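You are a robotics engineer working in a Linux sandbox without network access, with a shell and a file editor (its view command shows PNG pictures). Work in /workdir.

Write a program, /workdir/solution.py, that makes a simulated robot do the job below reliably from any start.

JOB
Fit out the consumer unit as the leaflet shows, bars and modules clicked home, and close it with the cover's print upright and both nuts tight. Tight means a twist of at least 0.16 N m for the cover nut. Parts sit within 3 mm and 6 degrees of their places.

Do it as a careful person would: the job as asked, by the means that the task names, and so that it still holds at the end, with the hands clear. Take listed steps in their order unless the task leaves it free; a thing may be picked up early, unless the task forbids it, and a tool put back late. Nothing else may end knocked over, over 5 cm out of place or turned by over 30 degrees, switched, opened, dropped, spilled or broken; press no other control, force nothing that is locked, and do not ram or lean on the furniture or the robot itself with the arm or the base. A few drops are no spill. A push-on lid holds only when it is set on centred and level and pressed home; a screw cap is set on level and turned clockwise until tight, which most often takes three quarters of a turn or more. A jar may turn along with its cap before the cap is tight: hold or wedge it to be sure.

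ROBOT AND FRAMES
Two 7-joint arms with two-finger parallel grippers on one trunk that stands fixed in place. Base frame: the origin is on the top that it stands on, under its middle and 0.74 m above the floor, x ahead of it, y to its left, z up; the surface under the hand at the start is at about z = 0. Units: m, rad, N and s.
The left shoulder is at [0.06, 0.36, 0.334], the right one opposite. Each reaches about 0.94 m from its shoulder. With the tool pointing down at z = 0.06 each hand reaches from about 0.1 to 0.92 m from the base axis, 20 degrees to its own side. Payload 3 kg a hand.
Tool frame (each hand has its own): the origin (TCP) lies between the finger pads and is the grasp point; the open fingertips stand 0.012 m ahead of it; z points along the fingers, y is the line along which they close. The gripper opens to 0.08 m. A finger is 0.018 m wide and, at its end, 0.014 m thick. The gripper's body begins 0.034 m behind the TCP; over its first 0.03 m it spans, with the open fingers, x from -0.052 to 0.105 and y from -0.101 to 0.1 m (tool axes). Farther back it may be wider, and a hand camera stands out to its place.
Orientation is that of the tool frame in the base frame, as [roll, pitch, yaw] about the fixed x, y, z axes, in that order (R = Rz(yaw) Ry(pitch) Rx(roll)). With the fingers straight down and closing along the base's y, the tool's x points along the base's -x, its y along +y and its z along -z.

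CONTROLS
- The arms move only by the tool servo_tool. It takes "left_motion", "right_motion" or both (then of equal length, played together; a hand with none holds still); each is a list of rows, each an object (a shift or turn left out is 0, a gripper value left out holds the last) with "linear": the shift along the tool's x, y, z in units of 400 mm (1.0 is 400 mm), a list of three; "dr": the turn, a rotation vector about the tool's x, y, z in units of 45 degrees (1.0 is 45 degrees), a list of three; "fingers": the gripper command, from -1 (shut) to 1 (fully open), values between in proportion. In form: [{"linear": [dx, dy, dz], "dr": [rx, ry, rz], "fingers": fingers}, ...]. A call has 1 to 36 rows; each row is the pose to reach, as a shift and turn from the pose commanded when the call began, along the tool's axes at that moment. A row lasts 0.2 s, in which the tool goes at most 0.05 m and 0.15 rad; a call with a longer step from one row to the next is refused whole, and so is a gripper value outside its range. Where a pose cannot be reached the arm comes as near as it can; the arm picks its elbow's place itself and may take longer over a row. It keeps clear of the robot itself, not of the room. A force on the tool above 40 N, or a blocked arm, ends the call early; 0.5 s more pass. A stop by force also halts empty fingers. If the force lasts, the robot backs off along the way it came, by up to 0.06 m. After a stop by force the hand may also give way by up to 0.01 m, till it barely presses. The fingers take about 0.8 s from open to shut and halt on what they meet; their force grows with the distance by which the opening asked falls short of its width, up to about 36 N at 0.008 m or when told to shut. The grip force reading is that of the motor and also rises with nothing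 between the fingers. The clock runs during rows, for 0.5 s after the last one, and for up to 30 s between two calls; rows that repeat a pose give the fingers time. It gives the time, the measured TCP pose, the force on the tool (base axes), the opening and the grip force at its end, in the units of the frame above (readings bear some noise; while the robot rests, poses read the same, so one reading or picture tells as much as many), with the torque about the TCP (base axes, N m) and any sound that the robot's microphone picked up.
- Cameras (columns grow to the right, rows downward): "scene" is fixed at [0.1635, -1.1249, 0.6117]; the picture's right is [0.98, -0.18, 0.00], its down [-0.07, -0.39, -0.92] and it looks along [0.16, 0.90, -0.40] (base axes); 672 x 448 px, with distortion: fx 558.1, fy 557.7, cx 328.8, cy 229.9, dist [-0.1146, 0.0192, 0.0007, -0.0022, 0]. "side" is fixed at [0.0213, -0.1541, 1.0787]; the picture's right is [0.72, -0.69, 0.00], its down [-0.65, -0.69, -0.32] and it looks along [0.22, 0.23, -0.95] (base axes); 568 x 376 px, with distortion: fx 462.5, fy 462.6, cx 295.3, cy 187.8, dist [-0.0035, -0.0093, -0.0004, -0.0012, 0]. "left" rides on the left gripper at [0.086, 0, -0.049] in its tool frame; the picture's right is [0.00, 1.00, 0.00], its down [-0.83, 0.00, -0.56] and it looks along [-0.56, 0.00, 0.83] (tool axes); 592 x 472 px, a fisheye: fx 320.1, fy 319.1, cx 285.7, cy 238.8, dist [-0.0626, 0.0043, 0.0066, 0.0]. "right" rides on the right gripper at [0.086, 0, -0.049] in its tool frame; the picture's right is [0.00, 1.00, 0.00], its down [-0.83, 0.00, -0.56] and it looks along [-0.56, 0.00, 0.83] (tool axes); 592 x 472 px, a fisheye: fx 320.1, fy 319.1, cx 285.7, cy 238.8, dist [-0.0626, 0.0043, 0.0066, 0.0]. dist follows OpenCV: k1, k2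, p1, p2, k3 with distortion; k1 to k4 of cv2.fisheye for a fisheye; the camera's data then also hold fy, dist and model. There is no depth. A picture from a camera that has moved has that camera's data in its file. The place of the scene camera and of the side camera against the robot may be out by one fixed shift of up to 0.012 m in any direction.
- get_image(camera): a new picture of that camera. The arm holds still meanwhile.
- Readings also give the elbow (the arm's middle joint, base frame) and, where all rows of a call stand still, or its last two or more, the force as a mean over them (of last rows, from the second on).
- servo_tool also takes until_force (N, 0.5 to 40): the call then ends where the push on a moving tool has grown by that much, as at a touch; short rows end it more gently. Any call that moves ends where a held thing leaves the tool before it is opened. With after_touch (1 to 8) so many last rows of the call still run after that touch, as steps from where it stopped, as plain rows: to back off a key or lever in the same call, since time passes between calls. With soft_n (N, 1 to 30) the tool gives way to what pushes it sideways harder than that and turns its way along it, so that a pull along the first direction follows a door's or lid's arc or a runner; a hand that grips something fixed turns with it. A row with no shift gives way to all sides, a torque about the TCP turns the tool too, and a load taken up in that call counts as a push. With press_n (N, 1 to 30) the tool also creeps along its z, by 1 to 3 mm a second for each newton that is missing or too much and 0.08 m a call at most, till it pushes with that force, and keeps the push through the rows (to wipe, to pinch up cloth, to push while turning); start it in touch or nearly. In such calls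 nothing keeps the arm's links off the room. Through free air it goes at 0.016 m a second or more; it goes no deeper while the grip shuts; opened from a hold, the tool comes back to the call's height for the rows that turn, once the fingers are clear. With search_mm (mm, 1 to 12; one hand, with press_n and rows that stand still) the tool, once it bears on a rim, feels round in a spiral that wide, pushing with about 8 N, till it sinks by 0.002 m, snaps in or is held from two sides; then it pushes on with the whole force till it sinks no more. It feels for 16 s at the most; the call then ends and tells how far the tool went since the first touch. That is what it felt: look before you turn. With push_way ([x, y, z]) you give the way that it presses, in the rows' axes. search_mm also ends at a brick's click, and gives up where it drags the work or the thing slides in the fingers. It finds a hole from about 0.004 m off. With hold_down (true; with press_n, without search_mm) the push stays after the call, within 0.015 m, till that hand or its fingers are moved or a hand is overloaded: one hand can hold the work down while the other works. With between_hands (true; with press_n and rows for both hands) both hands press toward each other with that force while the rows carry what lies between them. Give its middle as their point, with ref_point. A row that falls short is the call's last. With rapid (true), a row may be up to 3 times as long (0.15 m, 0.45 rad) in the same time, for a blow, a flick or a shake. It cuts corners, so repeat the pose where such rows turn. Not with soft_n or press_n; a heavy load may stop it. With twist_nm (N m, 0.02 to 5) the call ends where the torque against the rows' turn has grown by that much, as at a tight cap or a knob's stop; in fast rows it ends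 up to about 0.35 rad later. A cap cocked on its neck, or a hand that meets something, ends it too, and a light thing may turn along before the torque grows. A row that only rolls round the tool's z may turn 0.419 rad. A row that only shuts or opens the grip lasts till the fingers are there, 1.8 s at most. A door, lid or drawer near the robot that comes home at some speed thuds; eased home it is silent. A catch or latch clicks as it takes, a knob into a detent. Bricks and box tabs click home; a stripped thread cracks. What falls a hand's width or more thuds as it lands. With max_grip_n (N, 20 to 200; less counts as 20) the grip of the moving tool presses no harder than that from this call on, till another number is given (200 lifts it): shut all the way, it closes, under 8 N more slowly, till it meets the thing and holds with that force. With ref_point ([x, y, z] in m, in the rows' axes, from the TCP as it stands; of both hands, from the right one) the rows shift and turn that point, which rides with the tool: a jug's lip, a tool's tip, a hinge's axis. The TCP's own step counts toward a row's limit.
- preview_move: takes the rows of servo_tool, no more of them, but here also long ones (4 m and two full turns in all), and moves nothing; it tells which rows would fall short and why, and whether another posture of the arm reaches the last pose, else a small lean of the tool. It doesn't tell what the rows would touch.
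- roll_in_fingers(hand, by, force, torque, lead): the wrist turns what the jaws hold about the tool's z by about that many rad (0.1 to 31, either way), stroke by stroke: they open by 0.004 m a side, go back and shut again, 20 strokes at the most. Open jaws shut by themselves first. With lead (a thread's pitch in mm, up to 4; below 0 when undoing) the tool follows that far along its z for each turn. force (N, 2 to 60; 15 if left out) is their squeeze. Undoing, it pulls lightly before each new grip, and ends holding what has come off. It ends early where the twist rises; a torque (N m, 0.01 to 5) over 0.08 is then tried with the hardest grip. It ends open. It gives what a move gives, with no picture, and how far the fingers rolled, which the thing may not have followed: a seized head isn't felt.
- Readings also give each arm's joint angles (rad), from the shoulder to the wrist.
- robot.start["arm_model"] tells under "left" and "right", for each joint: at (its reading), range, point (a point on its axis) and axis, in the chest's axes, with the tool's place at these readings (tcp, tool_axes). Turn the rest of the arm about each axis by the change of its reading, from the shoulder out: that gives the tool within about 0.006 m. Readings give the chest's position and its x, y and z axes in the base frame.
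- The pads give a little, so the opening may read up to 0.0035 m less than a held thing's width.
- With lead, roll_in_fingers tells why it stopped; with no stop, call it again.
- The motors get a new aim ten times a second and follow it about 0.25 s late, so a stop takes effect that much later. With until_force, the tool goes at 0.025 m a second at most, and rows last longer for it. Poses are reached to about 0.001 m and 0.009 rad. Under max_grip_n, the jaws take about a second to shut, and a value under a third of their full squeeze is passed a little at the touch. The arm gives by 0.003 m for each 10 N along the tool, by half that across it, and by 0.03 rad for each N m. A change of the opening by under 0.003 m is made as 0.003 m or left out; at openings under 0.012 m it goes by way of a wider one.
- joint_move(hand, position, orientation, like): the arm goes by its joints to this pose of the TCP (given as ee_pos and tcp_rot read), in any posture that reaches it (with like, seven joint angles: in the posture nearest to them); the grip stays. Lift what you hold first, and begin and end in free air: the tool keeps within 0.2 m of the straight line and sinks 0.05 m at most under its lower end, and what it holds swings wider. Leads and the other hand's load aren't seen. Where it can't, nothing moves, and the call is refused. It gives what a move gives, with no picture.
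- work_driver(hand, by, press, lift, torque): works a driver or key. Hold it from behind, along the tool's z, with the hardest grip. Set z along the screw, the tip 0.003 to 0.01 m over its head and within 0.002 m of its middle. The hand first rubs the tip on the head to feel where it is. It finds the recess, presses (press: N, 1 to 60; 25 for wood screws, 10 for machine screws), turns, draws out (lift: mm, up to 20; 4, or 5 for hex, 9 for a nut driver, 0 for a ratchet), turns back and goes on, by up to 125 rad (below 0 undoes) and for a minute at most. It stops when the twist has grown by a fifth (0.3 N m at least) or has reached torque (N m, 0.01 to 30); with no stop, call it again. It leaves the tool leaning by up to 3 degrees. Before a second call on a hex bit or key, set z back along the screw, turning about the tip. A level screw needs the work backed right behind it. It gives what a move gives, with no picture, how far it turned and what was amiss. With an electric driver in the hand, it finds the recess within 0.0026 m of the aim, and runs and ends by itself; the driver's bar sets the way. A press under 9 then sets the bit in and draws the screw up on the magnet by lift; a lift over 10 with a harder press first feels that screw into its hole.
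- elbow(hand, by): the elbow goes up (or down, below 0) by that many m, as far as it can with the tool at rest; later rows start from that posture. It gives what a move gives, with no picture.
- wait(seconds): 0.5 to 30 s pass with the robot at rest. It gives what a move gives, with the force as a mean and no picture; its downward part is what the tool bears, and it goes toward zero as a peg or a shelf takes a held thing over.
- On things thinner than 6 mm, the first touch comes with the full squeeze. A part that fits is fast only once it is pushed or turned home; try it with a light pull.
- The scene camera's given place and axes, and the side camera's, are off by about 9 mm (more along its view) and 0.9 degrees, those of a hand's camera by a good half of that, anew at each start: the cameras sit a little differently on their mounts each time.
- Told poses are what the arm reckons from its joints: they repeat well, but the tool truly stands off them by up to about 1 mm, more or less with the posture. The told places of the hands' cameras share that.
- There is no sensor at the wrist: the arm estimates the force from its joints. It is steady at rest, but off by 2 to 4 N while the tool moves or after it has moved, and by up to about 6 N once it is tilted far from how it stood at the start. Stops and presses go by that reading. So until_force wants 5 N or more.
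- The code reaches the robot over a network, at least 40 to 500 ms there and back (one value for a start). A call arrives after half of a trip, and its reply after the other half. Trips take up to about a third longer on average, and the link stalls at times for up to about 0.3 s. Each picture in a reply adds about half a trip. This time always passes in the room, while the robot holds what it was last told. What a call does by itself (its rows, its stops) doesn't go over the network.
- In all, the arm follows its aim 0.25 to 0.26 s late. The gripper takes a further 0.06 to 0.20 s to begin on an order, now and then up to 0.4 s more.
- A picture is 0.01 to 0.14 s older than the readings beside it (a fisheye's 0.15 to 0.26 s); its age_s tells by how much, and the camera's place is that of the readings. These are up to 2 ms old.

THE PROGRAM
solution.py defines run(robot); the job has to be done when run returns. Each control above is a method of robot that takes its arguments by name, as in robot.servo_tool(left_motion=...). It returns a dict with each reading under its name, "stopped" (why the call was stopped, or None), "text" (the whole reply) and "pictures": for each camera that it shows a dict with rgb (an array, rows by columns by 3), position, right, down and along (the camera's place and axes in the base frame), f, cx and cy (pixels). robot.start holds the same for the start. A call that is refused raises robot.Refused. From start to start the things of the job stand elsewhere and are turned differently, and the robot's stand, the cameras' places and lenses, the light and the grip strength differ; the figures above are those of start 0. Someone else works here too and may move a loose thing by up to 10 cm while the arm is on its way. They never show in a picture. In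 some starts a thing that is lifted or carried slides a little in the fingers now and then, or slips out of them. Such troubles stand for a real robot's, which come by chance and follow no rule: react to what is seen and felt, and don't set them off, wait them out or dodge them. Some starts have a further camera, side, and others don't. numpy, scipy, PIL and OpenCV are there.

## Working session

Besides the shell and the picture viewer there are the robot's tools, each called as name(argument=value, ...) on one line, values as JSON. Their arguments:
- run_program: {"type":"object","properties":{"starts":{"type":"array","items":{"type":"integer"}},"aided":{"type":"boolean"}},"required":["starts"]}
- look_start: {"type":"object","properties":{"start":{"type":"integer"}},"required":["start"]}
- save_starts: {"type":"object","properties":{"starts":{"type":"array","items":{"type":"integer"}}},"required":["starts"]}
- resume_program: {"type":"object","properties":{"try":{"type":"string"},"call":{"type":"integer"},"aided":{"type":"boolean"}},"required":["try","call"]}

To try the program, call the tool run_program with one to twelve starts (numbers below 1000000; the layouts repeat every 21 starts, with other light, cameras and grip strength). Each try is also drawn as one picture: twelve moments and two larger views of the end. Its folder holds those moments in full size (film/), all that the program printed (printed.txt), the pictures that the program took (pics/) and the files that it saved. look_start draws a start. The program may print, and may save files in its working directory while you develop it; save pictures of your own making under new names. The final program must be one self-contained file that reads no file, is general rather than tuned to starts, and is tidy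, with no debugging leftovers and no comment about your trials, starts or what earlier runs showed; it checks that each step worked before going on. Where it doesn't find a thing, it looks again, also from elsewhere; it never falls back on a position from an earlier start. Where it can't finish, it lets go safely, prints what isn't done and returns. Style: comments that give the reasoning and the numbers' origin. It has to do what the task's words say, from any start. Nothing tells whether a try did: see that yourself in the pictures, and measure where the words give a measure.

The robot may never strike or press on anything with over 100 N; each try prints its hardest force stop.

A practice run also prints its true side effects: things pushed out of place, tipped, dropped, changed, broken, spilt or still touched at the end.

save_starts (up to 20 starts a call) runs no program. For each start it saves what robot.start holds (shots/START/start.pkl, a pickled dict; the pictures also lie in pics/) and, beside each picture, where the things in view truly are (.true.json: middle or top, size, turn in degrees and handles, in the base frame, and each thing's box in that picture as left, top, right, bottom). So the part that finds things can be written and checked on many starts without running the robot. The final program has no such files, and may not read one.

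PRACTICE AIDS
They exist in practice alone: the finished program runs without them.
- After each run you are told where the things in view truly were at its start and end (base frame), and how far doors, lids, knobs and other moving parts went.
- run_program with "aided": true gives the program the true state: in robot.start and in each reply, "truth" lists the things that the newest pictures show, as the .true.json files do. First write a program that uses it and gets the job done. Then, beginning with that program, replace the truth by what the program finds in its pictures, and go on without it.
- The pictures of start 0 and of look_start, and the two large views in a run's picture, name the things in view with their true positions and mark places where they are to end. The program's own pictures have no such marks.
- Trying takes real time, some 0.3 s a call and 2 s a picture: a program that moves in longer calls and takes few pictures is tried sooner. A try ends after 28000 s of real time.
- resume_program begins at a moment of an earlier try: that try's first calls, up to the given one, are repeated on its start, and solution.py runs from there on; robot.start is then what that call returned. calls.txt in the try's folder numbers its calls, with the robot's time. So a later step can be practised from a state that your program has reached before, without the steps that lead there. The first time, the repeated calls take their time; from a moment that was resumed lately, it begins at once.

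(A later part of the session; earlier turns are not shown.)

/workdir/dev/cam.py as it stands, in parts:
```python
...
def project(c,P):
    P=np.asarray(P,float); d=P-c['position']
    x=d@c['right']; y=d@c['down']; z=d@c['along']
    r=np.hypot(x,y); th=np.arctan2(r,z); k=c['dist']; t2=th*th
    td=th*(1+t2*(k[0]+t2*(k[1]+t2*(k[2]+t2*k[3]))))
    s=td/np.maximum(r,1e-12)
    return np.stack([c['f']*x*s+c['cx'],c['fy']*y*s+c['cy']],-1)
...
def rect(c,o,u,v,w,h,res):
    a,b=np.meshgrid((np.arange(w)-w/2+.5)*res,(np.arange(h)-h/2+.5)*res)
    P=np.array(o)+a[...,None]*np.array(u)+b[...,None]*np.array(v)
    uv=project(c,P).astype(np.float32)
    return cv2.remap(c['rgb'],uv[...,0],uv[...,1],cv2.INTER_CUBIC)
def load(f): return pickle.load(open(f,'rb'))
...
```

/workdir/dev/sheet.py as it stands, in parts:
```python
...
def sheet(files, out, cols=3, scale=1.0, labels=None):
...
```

View /workdir/view/L.png

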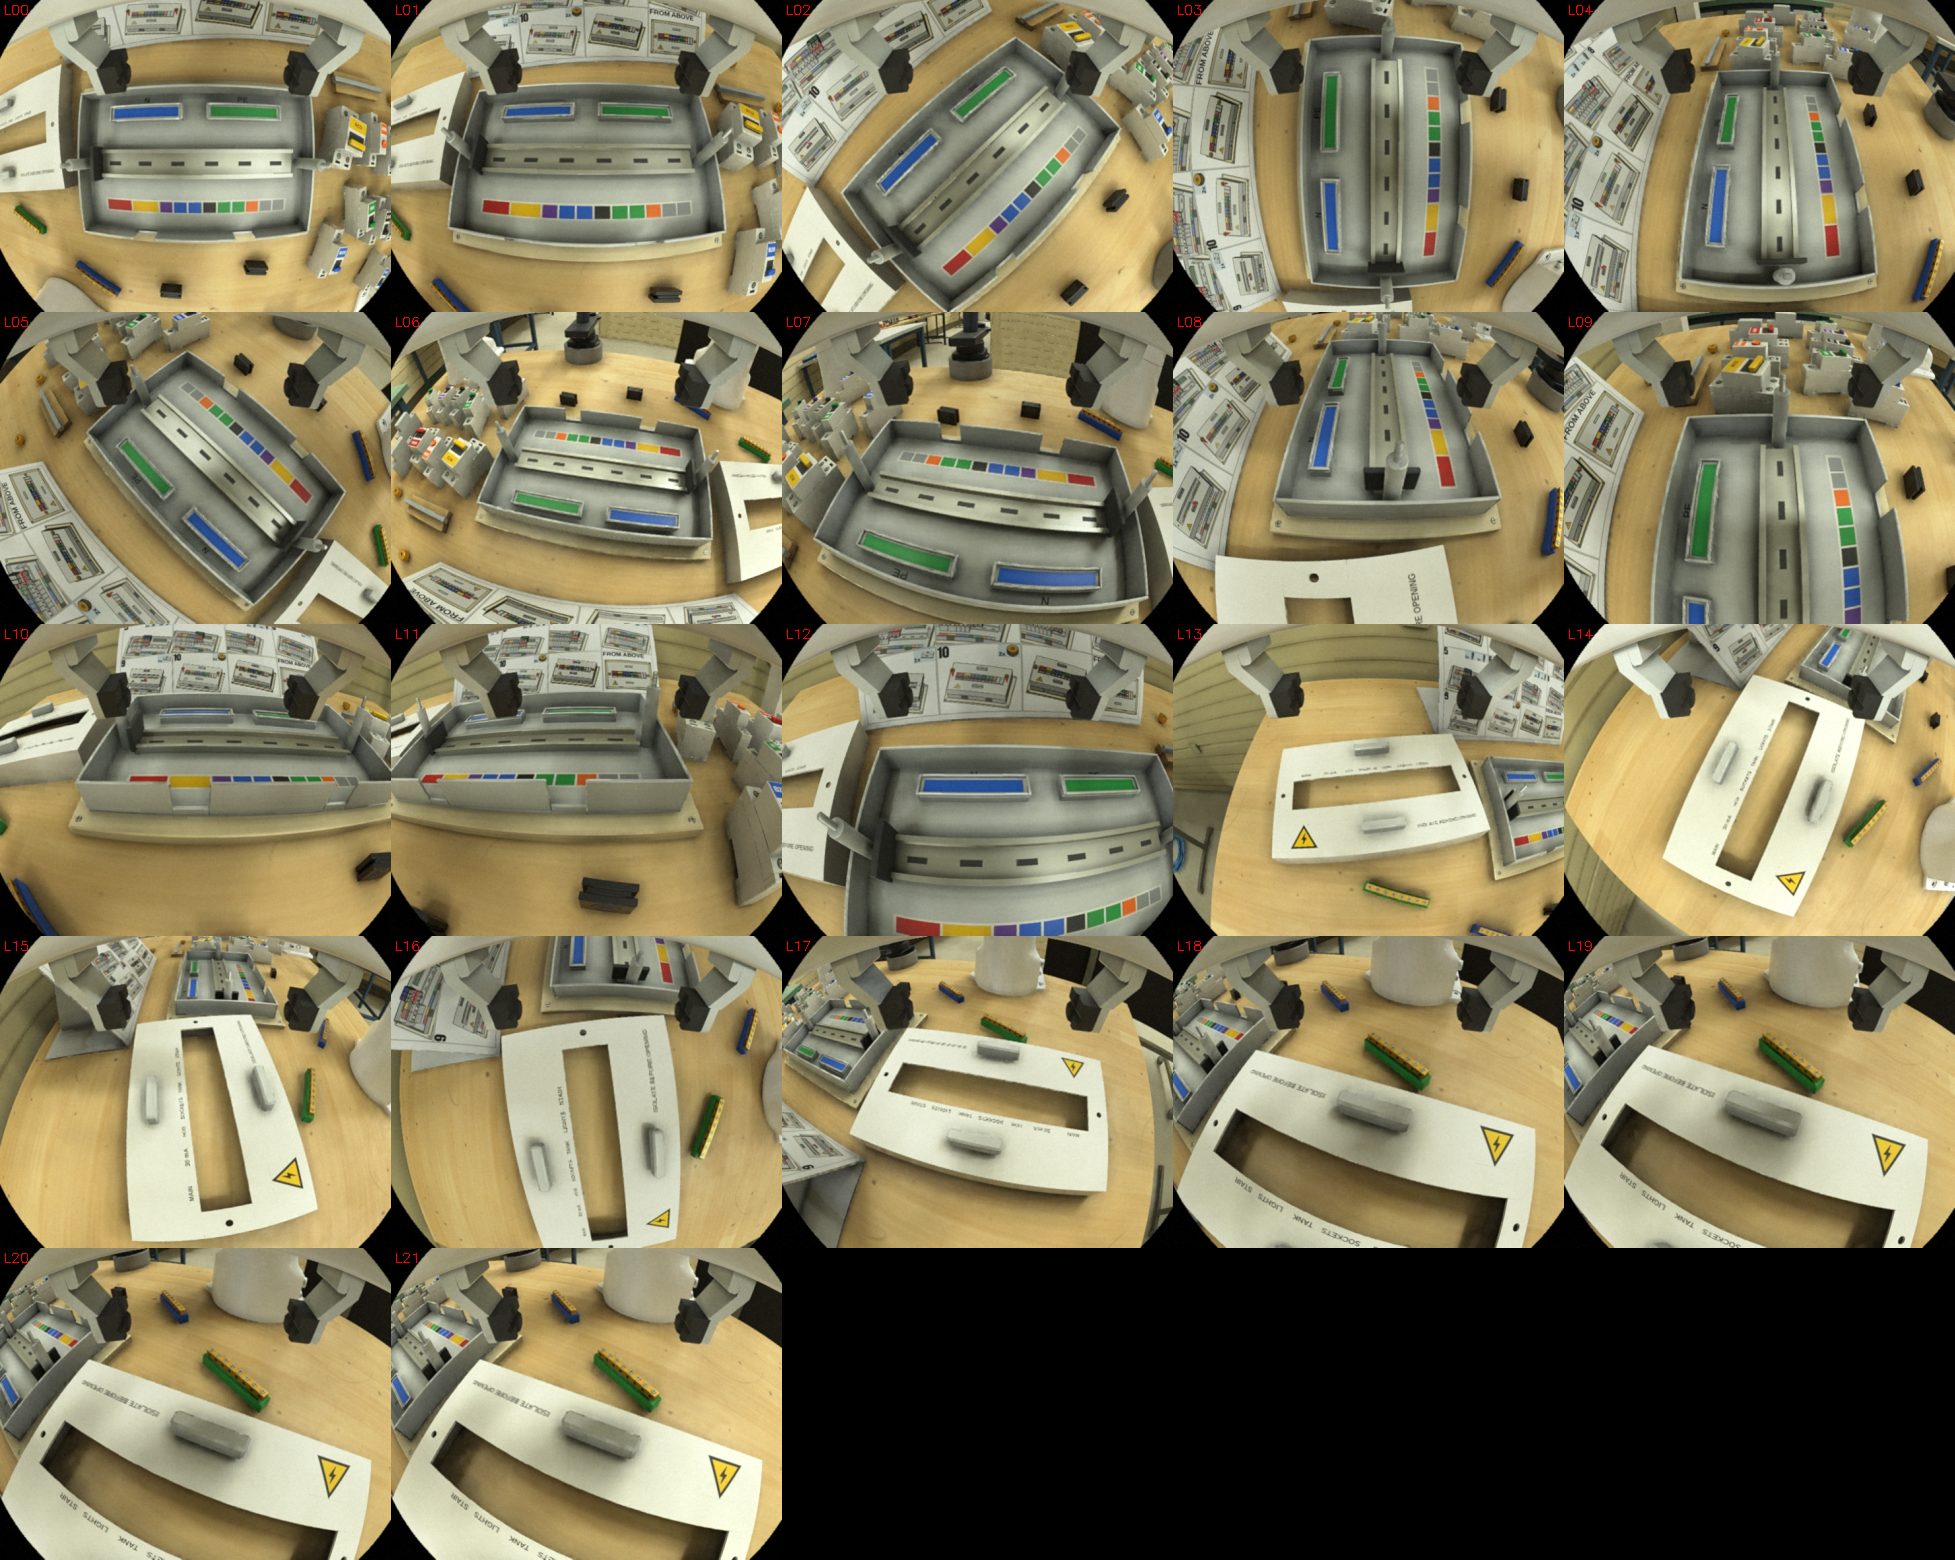

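View /workdir/view/R.png

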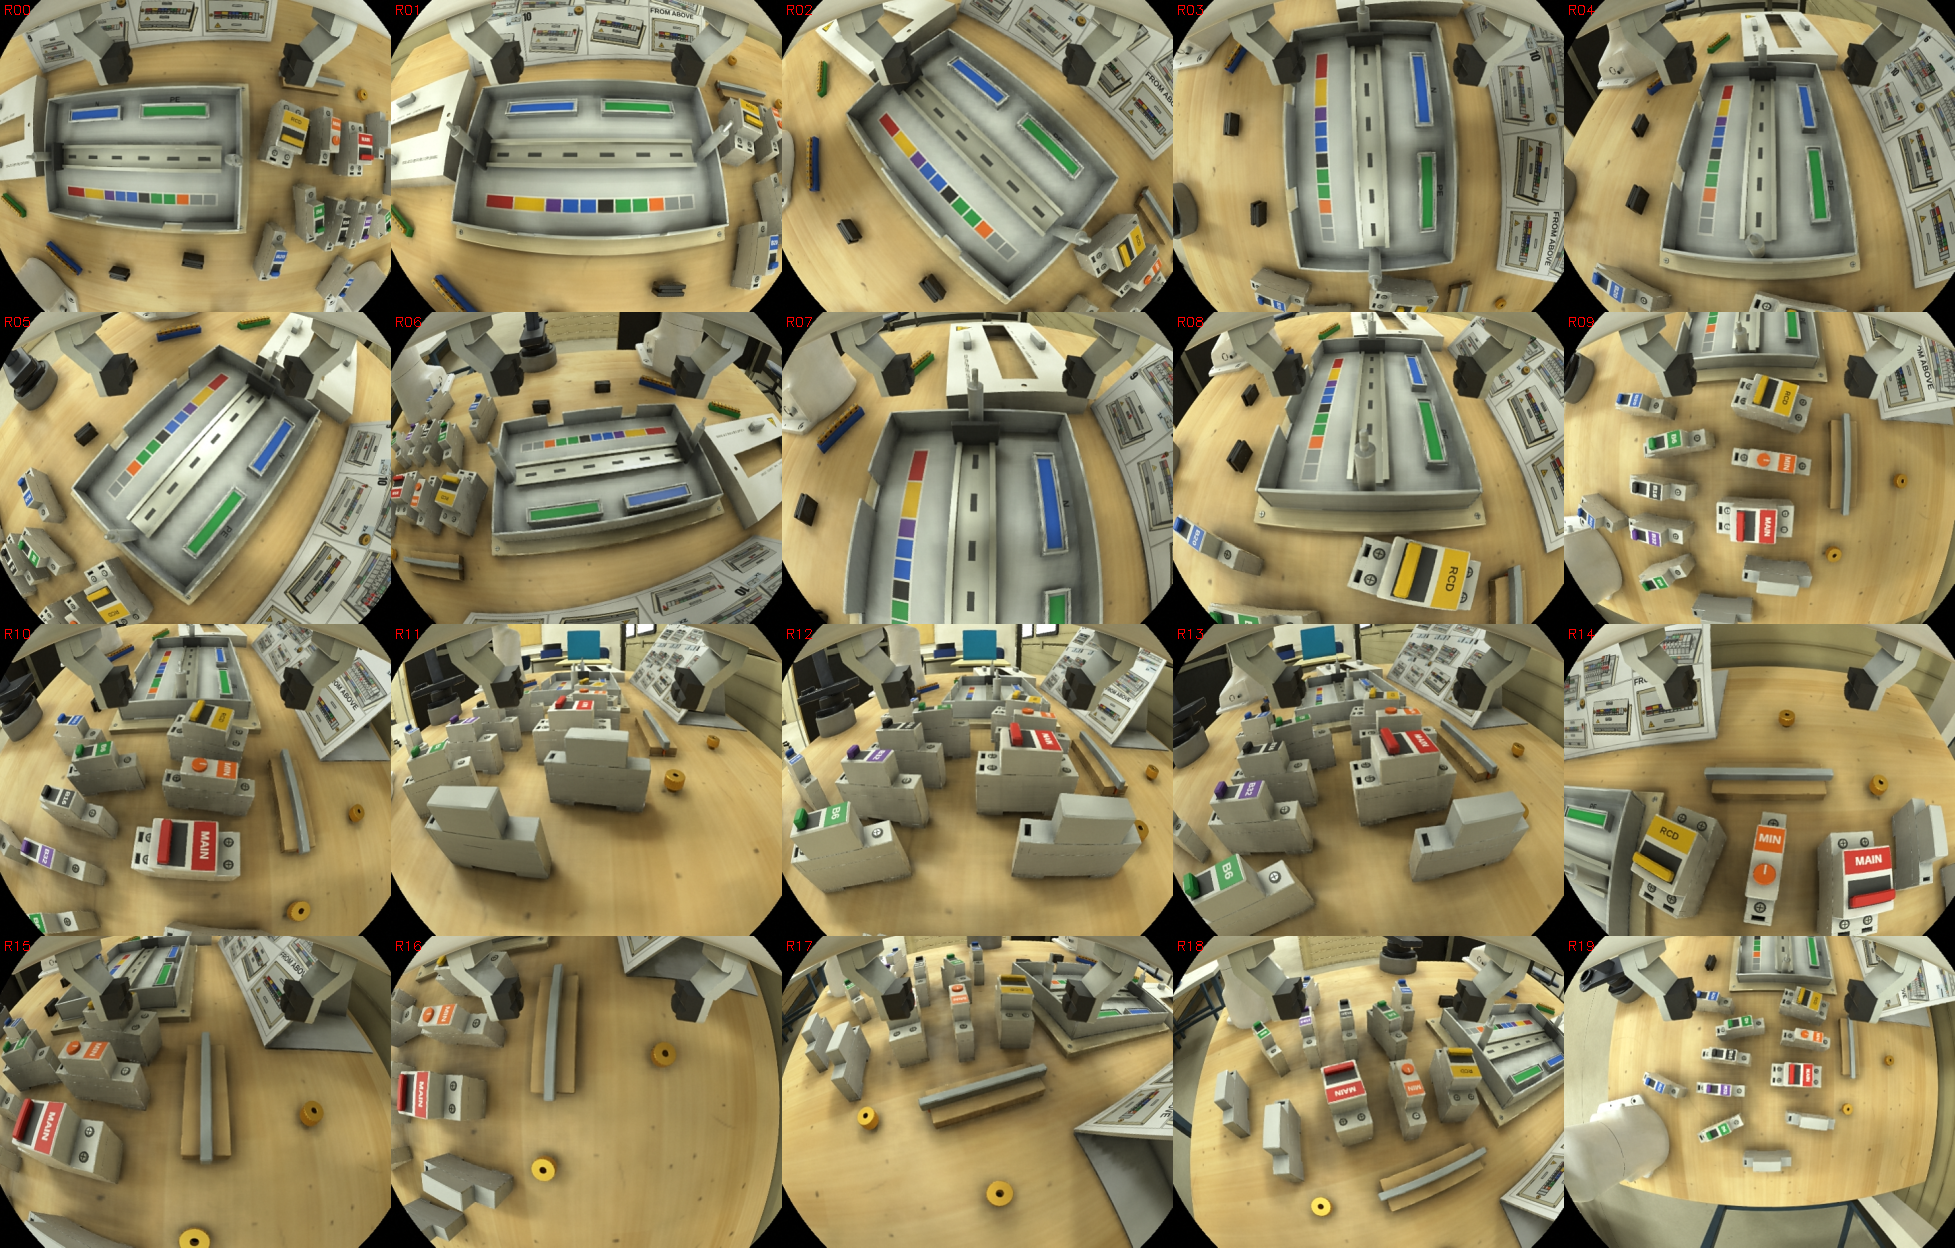

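```bash
cd /workdir; cat > dev/ba0.py <<'E'
import sys; sys.path.insert(0,'dev')
from cam import *; from sheet import sheet
import glob
from scipy.optimize import least_squares
from scipy.spatial.transform import Rotation as Rot
np.set_printoptions(precision=4, suppress=True, linewidth=200)
def corr(c,x):
    d=dict(c); R=c['R']; dR=R@Rot.from_rotvec(x[3:6]).as_matrix()@R.T
    d['position']=c['position']+R@x[:3]
    for k in('right','down','along'): d[k]=dR@c[k]
    return d
V={f[-7:-4]:load(f) for f in sorted(glob.glob('runs/005_start0/[LR]??.pkl'))}
if __name__=='__main__':
    for k in ('L00','L03','R04'):
        c=V[k]; print(c['R'].T@(c['position']-c['tcp']), c['R'].T@c['along'], c['R'].T@c['right'], c['f'],c['cx'],c['cy'],c['dist'])
    ims=[rect(V[k],(0.37,0.09,0.015),(0,-1,0),(-1,0,0),700,440,0.0005)[...,::-1].copy() for k in ('L00','L03','L06','R00','R03','R06')]
    sheet(ims,'view/a.png',2)
E
python3 dev/ba0.py
```

```text
[ 0.0873 -0.0009 -0.0491] [-0.5615 -0.0003  0.8275] [0.0002 1.     0.0004] 320.1 285.7 238.8 [-0.0626  0.0043  0.0066  0.    ]
[ 0.0873 -0.001  -0.0489] [-0.5622 -0.0011  0.827 ] [0.0005 1.     0.0017] 320.1 285.7 238.8 [-0.0626  0.0043  0.0066  0.    ]
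[ 0.0861 -0.0001 -0.0494] [-0.5617  0.0016  0.8273] [ 0.0006  1.     -0.0015] 320.1 285.7 238.8 [-0.0626  0.0043  0.0066  0.    ]
```

View /workdir/view/a.png

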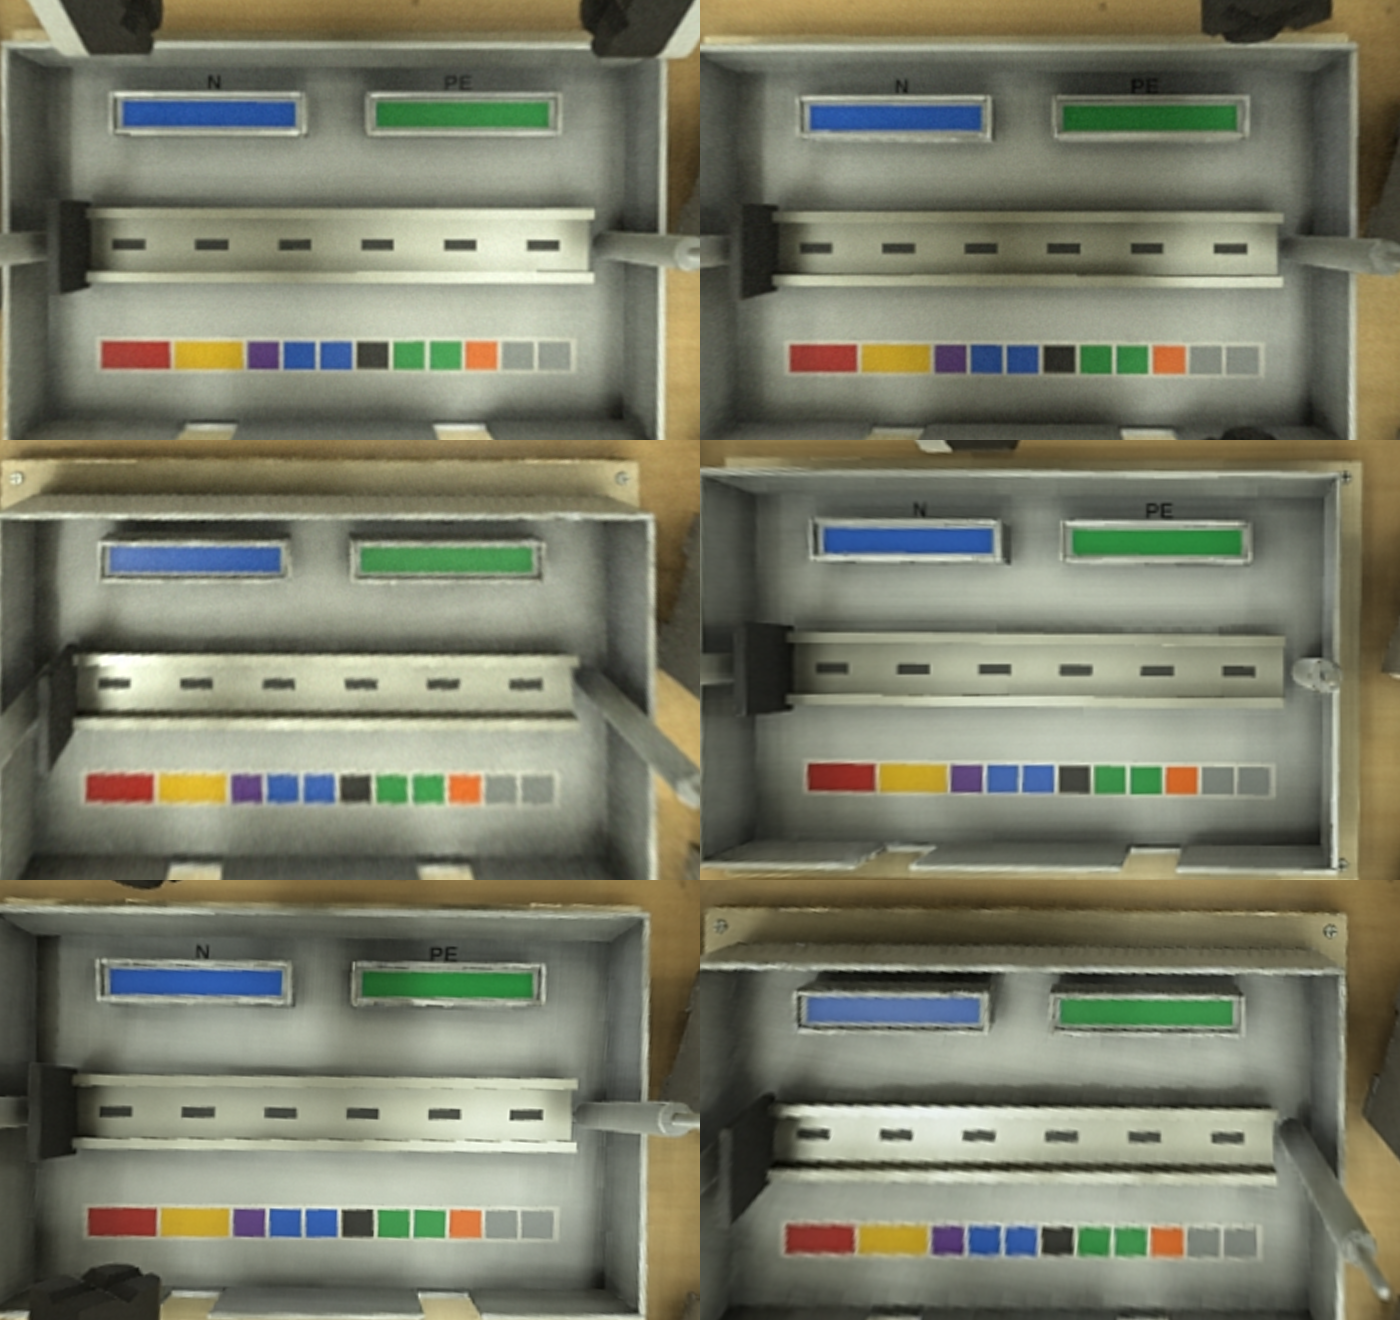

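```bash
cd /workdir; cat > dev/ba1.py <<'E'
import sys; sys.path.insert(0,'dev')
from ba0 import *
from scipy.ndimage import map_coordinates, gaussian_filter1d
pitch=0.0182
F=[]
cells=[(-5.5,2),(-3.5,2)]+[(-2+i,1) for i in range(9)]
for c,n in cells: F.append([c*pitch,-0.0555,0.015,n*pitch-0.0025,0.014])
for i in range(6): F.append([(i-2.5)*0.0414,0,0.016,0.016,0.005])
F+= [[-0.063,0.0655,0.017,0.087,0.014],[0.063,0.0655,0.017,0.087,0.014]]
F=np.array(F)
def W(pose,P):
    x,y,a=pose; c,s=np.cos(a),np.sin(a); P=np.asarray(P,float)
    return np.stack([x+c*P[...,0]-s*P[...,1],y+s*P[...,0]+c*P[...,1],P[...,2]],-1)
def sample(c,P):
    uv=project(c,P).astype(np.float32); sh=uv.shape[:-1]
    uv=uv.reshape(-1,sh[-1],2)
    return cv2.remap(c['lin'],uv[...,0],uv[...,1],cv2.INTER_CUBIC).reshape(*sh,3)
for c in V.values(): c['lin']=c['rgb'].astype(np.float32)
def coarse(c,pose):
    res=0.001
    a,b=np.meshgrid(np.arange(-160,161)*res,np.arange(-110,111)*res)
    im=sample(c,W(pose,np.stack([a,b,0*a+0.015],-1)))
    sat=(im.max(-1)-im.min(-1))/(im.max(-1)+10)
    T=np.zeros_like(sat)
    for i,f in enumerate(F):
        if i in(5,9,10) or 11<=i<17: continue
        T[(abs(a-f[0])<f[3]/2)&(abs(b-f[1])<f[4]/2)]=1
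    m=cv2.matchTemplate(sat.astype(np.float32),T[25:-25,25:-25].astype(np.float32),cv2.TM_CCOEFF_NORMED)
    j,i=np.unravel_index(m.argmax(),m.shape)
    return np.array([i-25,j-25,0])*res
def meas(c,pose,f,sh,rng):
    s=np.linspace(-rng,rng,41); out=[]; q=[]
    for ax in(0,1):
        for sg in(-1,1):
            t=np.linspace(-0.3,0.3,7)*f[4-ax]
            P=np.zeros((7,41,3))+f[:3]+sh
            P[...,ax]+=sg*(f[3+ax]/2+s)[None]; P[...,1-ax]+=t[:,None]
            pr=sample(c,W(pose,P)).mean(0)
            cen=sample(c,W(pose,(f[:3]+sh)[None,None]))[0,0]
            d=np.linalg.norm(pr-cen,axis=1); g=gaussian_filter1d(d,2,order=1,mode='nearest')
            k=g.argmax()
            if k in(0,40): return None
            o=0.5*(g[k-1]-g[k+1])/(g[k-1]-2*g[k]+g[k+1])
            out.append(sg*(f[3+ax]/2+s[k]+o*(s[1]-s[0]))); q.append(g[k])
    if min(q)<0.5: return None
    ctr=f[:3]+sh+[(out[0]+out[1])/2,(out[2]+out[3])/2,0]
    uv=project(c,W(pose,ctr))
    if not(10<uv[0]<582 and 10<uv[1]<330): return None
    return uv,(out[1]-out[0],out[3]-out[2])
pose=np.array([0.3575,0.097,-np.pi/2]); X={'L':np.zeros(6),'R':np.zeros(6)}
keys=[f'L{i:02d}' for i in list(range(10))+[12]]+[f'R{i:02d}' for i in range(9)]
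for it in range(3):
    obs=[]
    for k in keys:
        c=corr(V[k],X[k[0]]); sh=coarse(c,pose) if it==0 else np.zeros(3)
        for i,f in enumerate(F):
            m=meas(c,pose,f,sh,0.003 if it==0 else 0.002)
            if m is not None: obs.append((k,i,m[0],m[1]))
    def res(x):
        P=x[12:].reshape(-1,3); o=[]
        for k in keys:
            c=corr(V[k],x[:6] if k[0]=='L' else x[6:12]); ob=[b for b in obs if b[0]==k]
            o.append((project(c,P[[b[1] for b in ob]])-np.array([b[2] for b in ob])).ravel())
        return np.concatenate(o)
    r=least_squares(res,np.r_[X['L'],X['R'],W(pose,F[:,:3]).ravel()],loss='soft_l1',f_scale=0.4,x_scale=0.001)
    X={'L':r.x[:6],'R':r.x[6:12]}; P=r.x[12:].reshape(-1,3)
    d=P[10]-P[0]+P[16]-P[11]; pose=np.array([*P[11:17,:2].mean(0),np.arctan2(d[1],d[0])])
    c,s=np.cos(pose[2]),np.sin(pose[2]); D=P[:,:2]-pose[:2]
    F[:,0]=D@[c,s]; F[:,1]=D@[-s,c]; F[:,2]=P[:,2]
    for i in range(len(F)): F[i,3:]=np.median([b[3] for b in obs if b[1]==i],0)
    print(len(obs),np.median(abs(r.fun)),X,pose,np.degrees(pose[2]))
print(F*1000)
j=0
for k in keys:
    n=2*len([b for b in obs if b[0]==k]); e=r.fun[j:j+n].reshape(-1,2); j+=n
    print(k,n//2,np.median(e,0),np.median(abs(e-np.median(e,0))), V[k]['R'].T@(V[k]['position']-V[k]['tcp']))
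pickle.dump((X,pose,F),open('dev/cal0.pkl','wb'))
E
python3 dev/ba1.py
```

```text
318 0.26368874395026864 {'L': array([-0.0056,  0.0044, -0.0007,  0.0027,  0.0101, -0.0032]), 'R': array([ 0.0016,  0.0011,  0.0018, -0.0039,  0.0066, -0.01  ])} [ 0.3601  0.1004 -1.5698] -89.94022696643222
320 0.24567054264252874 {'L': array([-0.0056,  0.0045, -0.0008,  0.0032,  0.0103, -0.003 ]), 'R': array([ 0.0014,  0.0013,  0.0017, -0.003 ,  0.0073, -0.0103])} [ 0.3601  0.1004 -1.5695] -89.92648391391405
320 0.24779333586917573 {'L': array([-0.0057,  0.0044, -0.0008,  0.0029,  0.0106, -0.0029]), 'R': array([ 0.0013,  0.0013,  0.0016, -0.0028,  0.0077, -0.0107])} [ 0.3601  0.1004 -1.5695] -89.92631722297409
[[ -99.1001  -55.018    15.5421   33.9912   13.8236]
 [ -63.0761  -55.0027   15.4315   34.1727   13.8699]
 [ -36.0063  -55.1028   15.2848   15.8683   13.8415]
 [ -17.999   -55.048    15.4029   15.869    13.8597]
 [   0.0073  -55.0576   15.2333   15.9382   13.9719]
 [  18.0546  -54.9991   15.2953   15.8286   13.7404]
 [  36.0474  -55.069    15.3579   15.8846   13.8393]
 [  54.1034  -55.0262   15.3326   15.8266   13.712 ]
 [  72.0404  -54.9593   15.4515   16.022    13.8712]
 [  90.1007  -55.0169   15.4155   16.0373   13.9386]
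 [ 108.0659  -55.0085   15.4851   16.0859   13.9884]
 [-100.1453   -0.0001   20.6796   15.9149    5.0168]
 [ -60.0546   -0.0241   20.6496   15.8853    4.9611]
 [ -20.0113    0.0016   20.6109   15.7249    4.9699]
 [  20.0197    0.025    20.6096   15.8274    4.9363]
 [  60.0342    0.0073   20.6342   15.83      4.9772]
 [ 100.1573   -0.0096   20.5741   15.8911    4.993 ]
 [ -60.16     62.0099   25.093    82.9192   12.0818]
 [  60.4092   62.175    24.454    83.0329   12.1538]]
L00 19 [-0.554  -0.2942] 0.1209462840171085 [ 0.0873 -0.0009 -0.0491]
L01 19 [-0.1671 -0.0279] 0.08172647314034975 [ 0.0871 -0.0013 -0.0489]
L02 18 [-0.378   0.1178] 0.04492694609051284 [ 0.0872 -0.001  -0.0489]
L03 16 [-0.2828  0.1213] 0.12965367403634076 [ 0.0873 -0.001  -0.0489]
L04 19 [0.1289 0.0798] 0.08104898444690889 [ 0.087  -0.0009 -0.0487]
L05 16 [0.3668 0.3312] 0.04674319869774024 [ 0.0872 -0.0011 -0.0489]
L06 19 [ 0.3514 -0.3334] 0.05388109860693646 [ 0.0868 -0.0009 -0.049 ]
L07 19 [0.2608 0.0373] 0.1243187342179084 [ 0.0871 -0.001  -0.0488]
L08 7 [ 0.1664 -0.0169] 0.08191965754807029 [ 0.0872 -0.001  -0.0488]
L09 13 [0.1214 0.3507] 0.08713454540865939 [ 0.0873 -0.0009 -0.049 ]
L12 15 [ 0.0094 -0.2569] 0.08342730198877746 [ 0.0874 -0.0011 -0.0486]
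R00 19 [ 1.2388 -0.2341] 0.19701049153310635 [ 0.0863 -0.0001 -0.0493]
R01 19 [ 1.3931 -0.1668] 0.16166026414657608 [ 0.0862  0.0001 -0.0493]
R02 17 [0.7043 0.2107] 0.1047536579307291 [ 0.0859  0.0004 -0.0497]
R03 14 [-0.2564  0.1139] 0.08477204162349494 [ 0.0859  0.0003 -0.0494]
R04 16 [-0.0909  0.033 ] 0.08992337921858962 [ 0.0861 -0.0001 -0.0494]
R05 16 [-1.0443  0.0196] 0.07466308047008852 [ 0.0862  0.0001 -0.0497]
R06 19 [-1.2034 -0.0138] 0.08461250690652378 [ 0.0861  0.0002 -0.0493]
R07 12 [-0.2223  0.132 ] 0.07634437800663818 [ 0.0858  0.0002 -0.0496]
R08 8 [-0.242  -0.3493] 0.08406931542589291 [ 0.086   0.     -0.0495]
```

```bash
cd /workdir; cat > dev/zoom.py <<'E'
import sys; sys.path.insert(0,'dev')
from cam import *; from sheet import sheet
def pin(c,target,half,n=600,up=(0,0,1)):
    """pinhole view from the camera centre toward target, half = half-width in m at the target"""
    d=np.array(target)-c['position']; D=np.linalg.norm(d); d/=D
    u=np.cross(d,up); u/=np.linalg.norm(u); v=np.cross(d,u)
    return rect(c,target,u,v,n,n,2*half/n)[...,::-1].copy()
E
python3 - <<'E'
import sys; sys.path.insert(0,'dev')
from ba0 import *; from zoom import *
X,pose,F=load('dev/cal0.pkl')
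C={k:corr(v,X[k[0]]) for k,v in V.items()}
sheet([pin(C['L10'],(0.275,0.16,0.03),0.03),pin(C['L11'],(0.208,0.014,0.012),0.025),pin(C['L09'],(0.208,0.014,0.012),0.025),
pin(C['L12'],(0.422,0.16,0.025),0.055),pin(C['L08'],(0.36,0.23,0.05),0.05),pin(C['L12'],(0.36,0.22,0.05),0.05),
pin(C['R11'],(0.29,-0.39,0.03),0.07),pin(C['R12'],(0.25,-0.321,0.035),0.06),pin(C['L18'],(0.252,0.406,0.012),0.055)],'view/a.png',3)
sheet([pin(C['R17'],(0.485,-0.17,0.015),0.075),pin(C['R15'],(0.485,-0.17,0.015),0.06),pin(C['R14'],(0.485,-0.17,0.015),0.075),
pin(C['R10'],(0.376,-0.231,0.05),0.055),pin(C['R08'],(0.394,-0.103,0.05),0.055),pin(C['R08'],(0.36,-0.03,0.05),0.04),
pin(C['L20'],(0.345,0.425,0.06),0.04),pin(C['R11'],(0.475,-0.285,0.005),0.03),pin(C['R14'],(0.393,-0.168,0.05),0.055)],'view/b.png',3)
E
```

```text
(no output)
```

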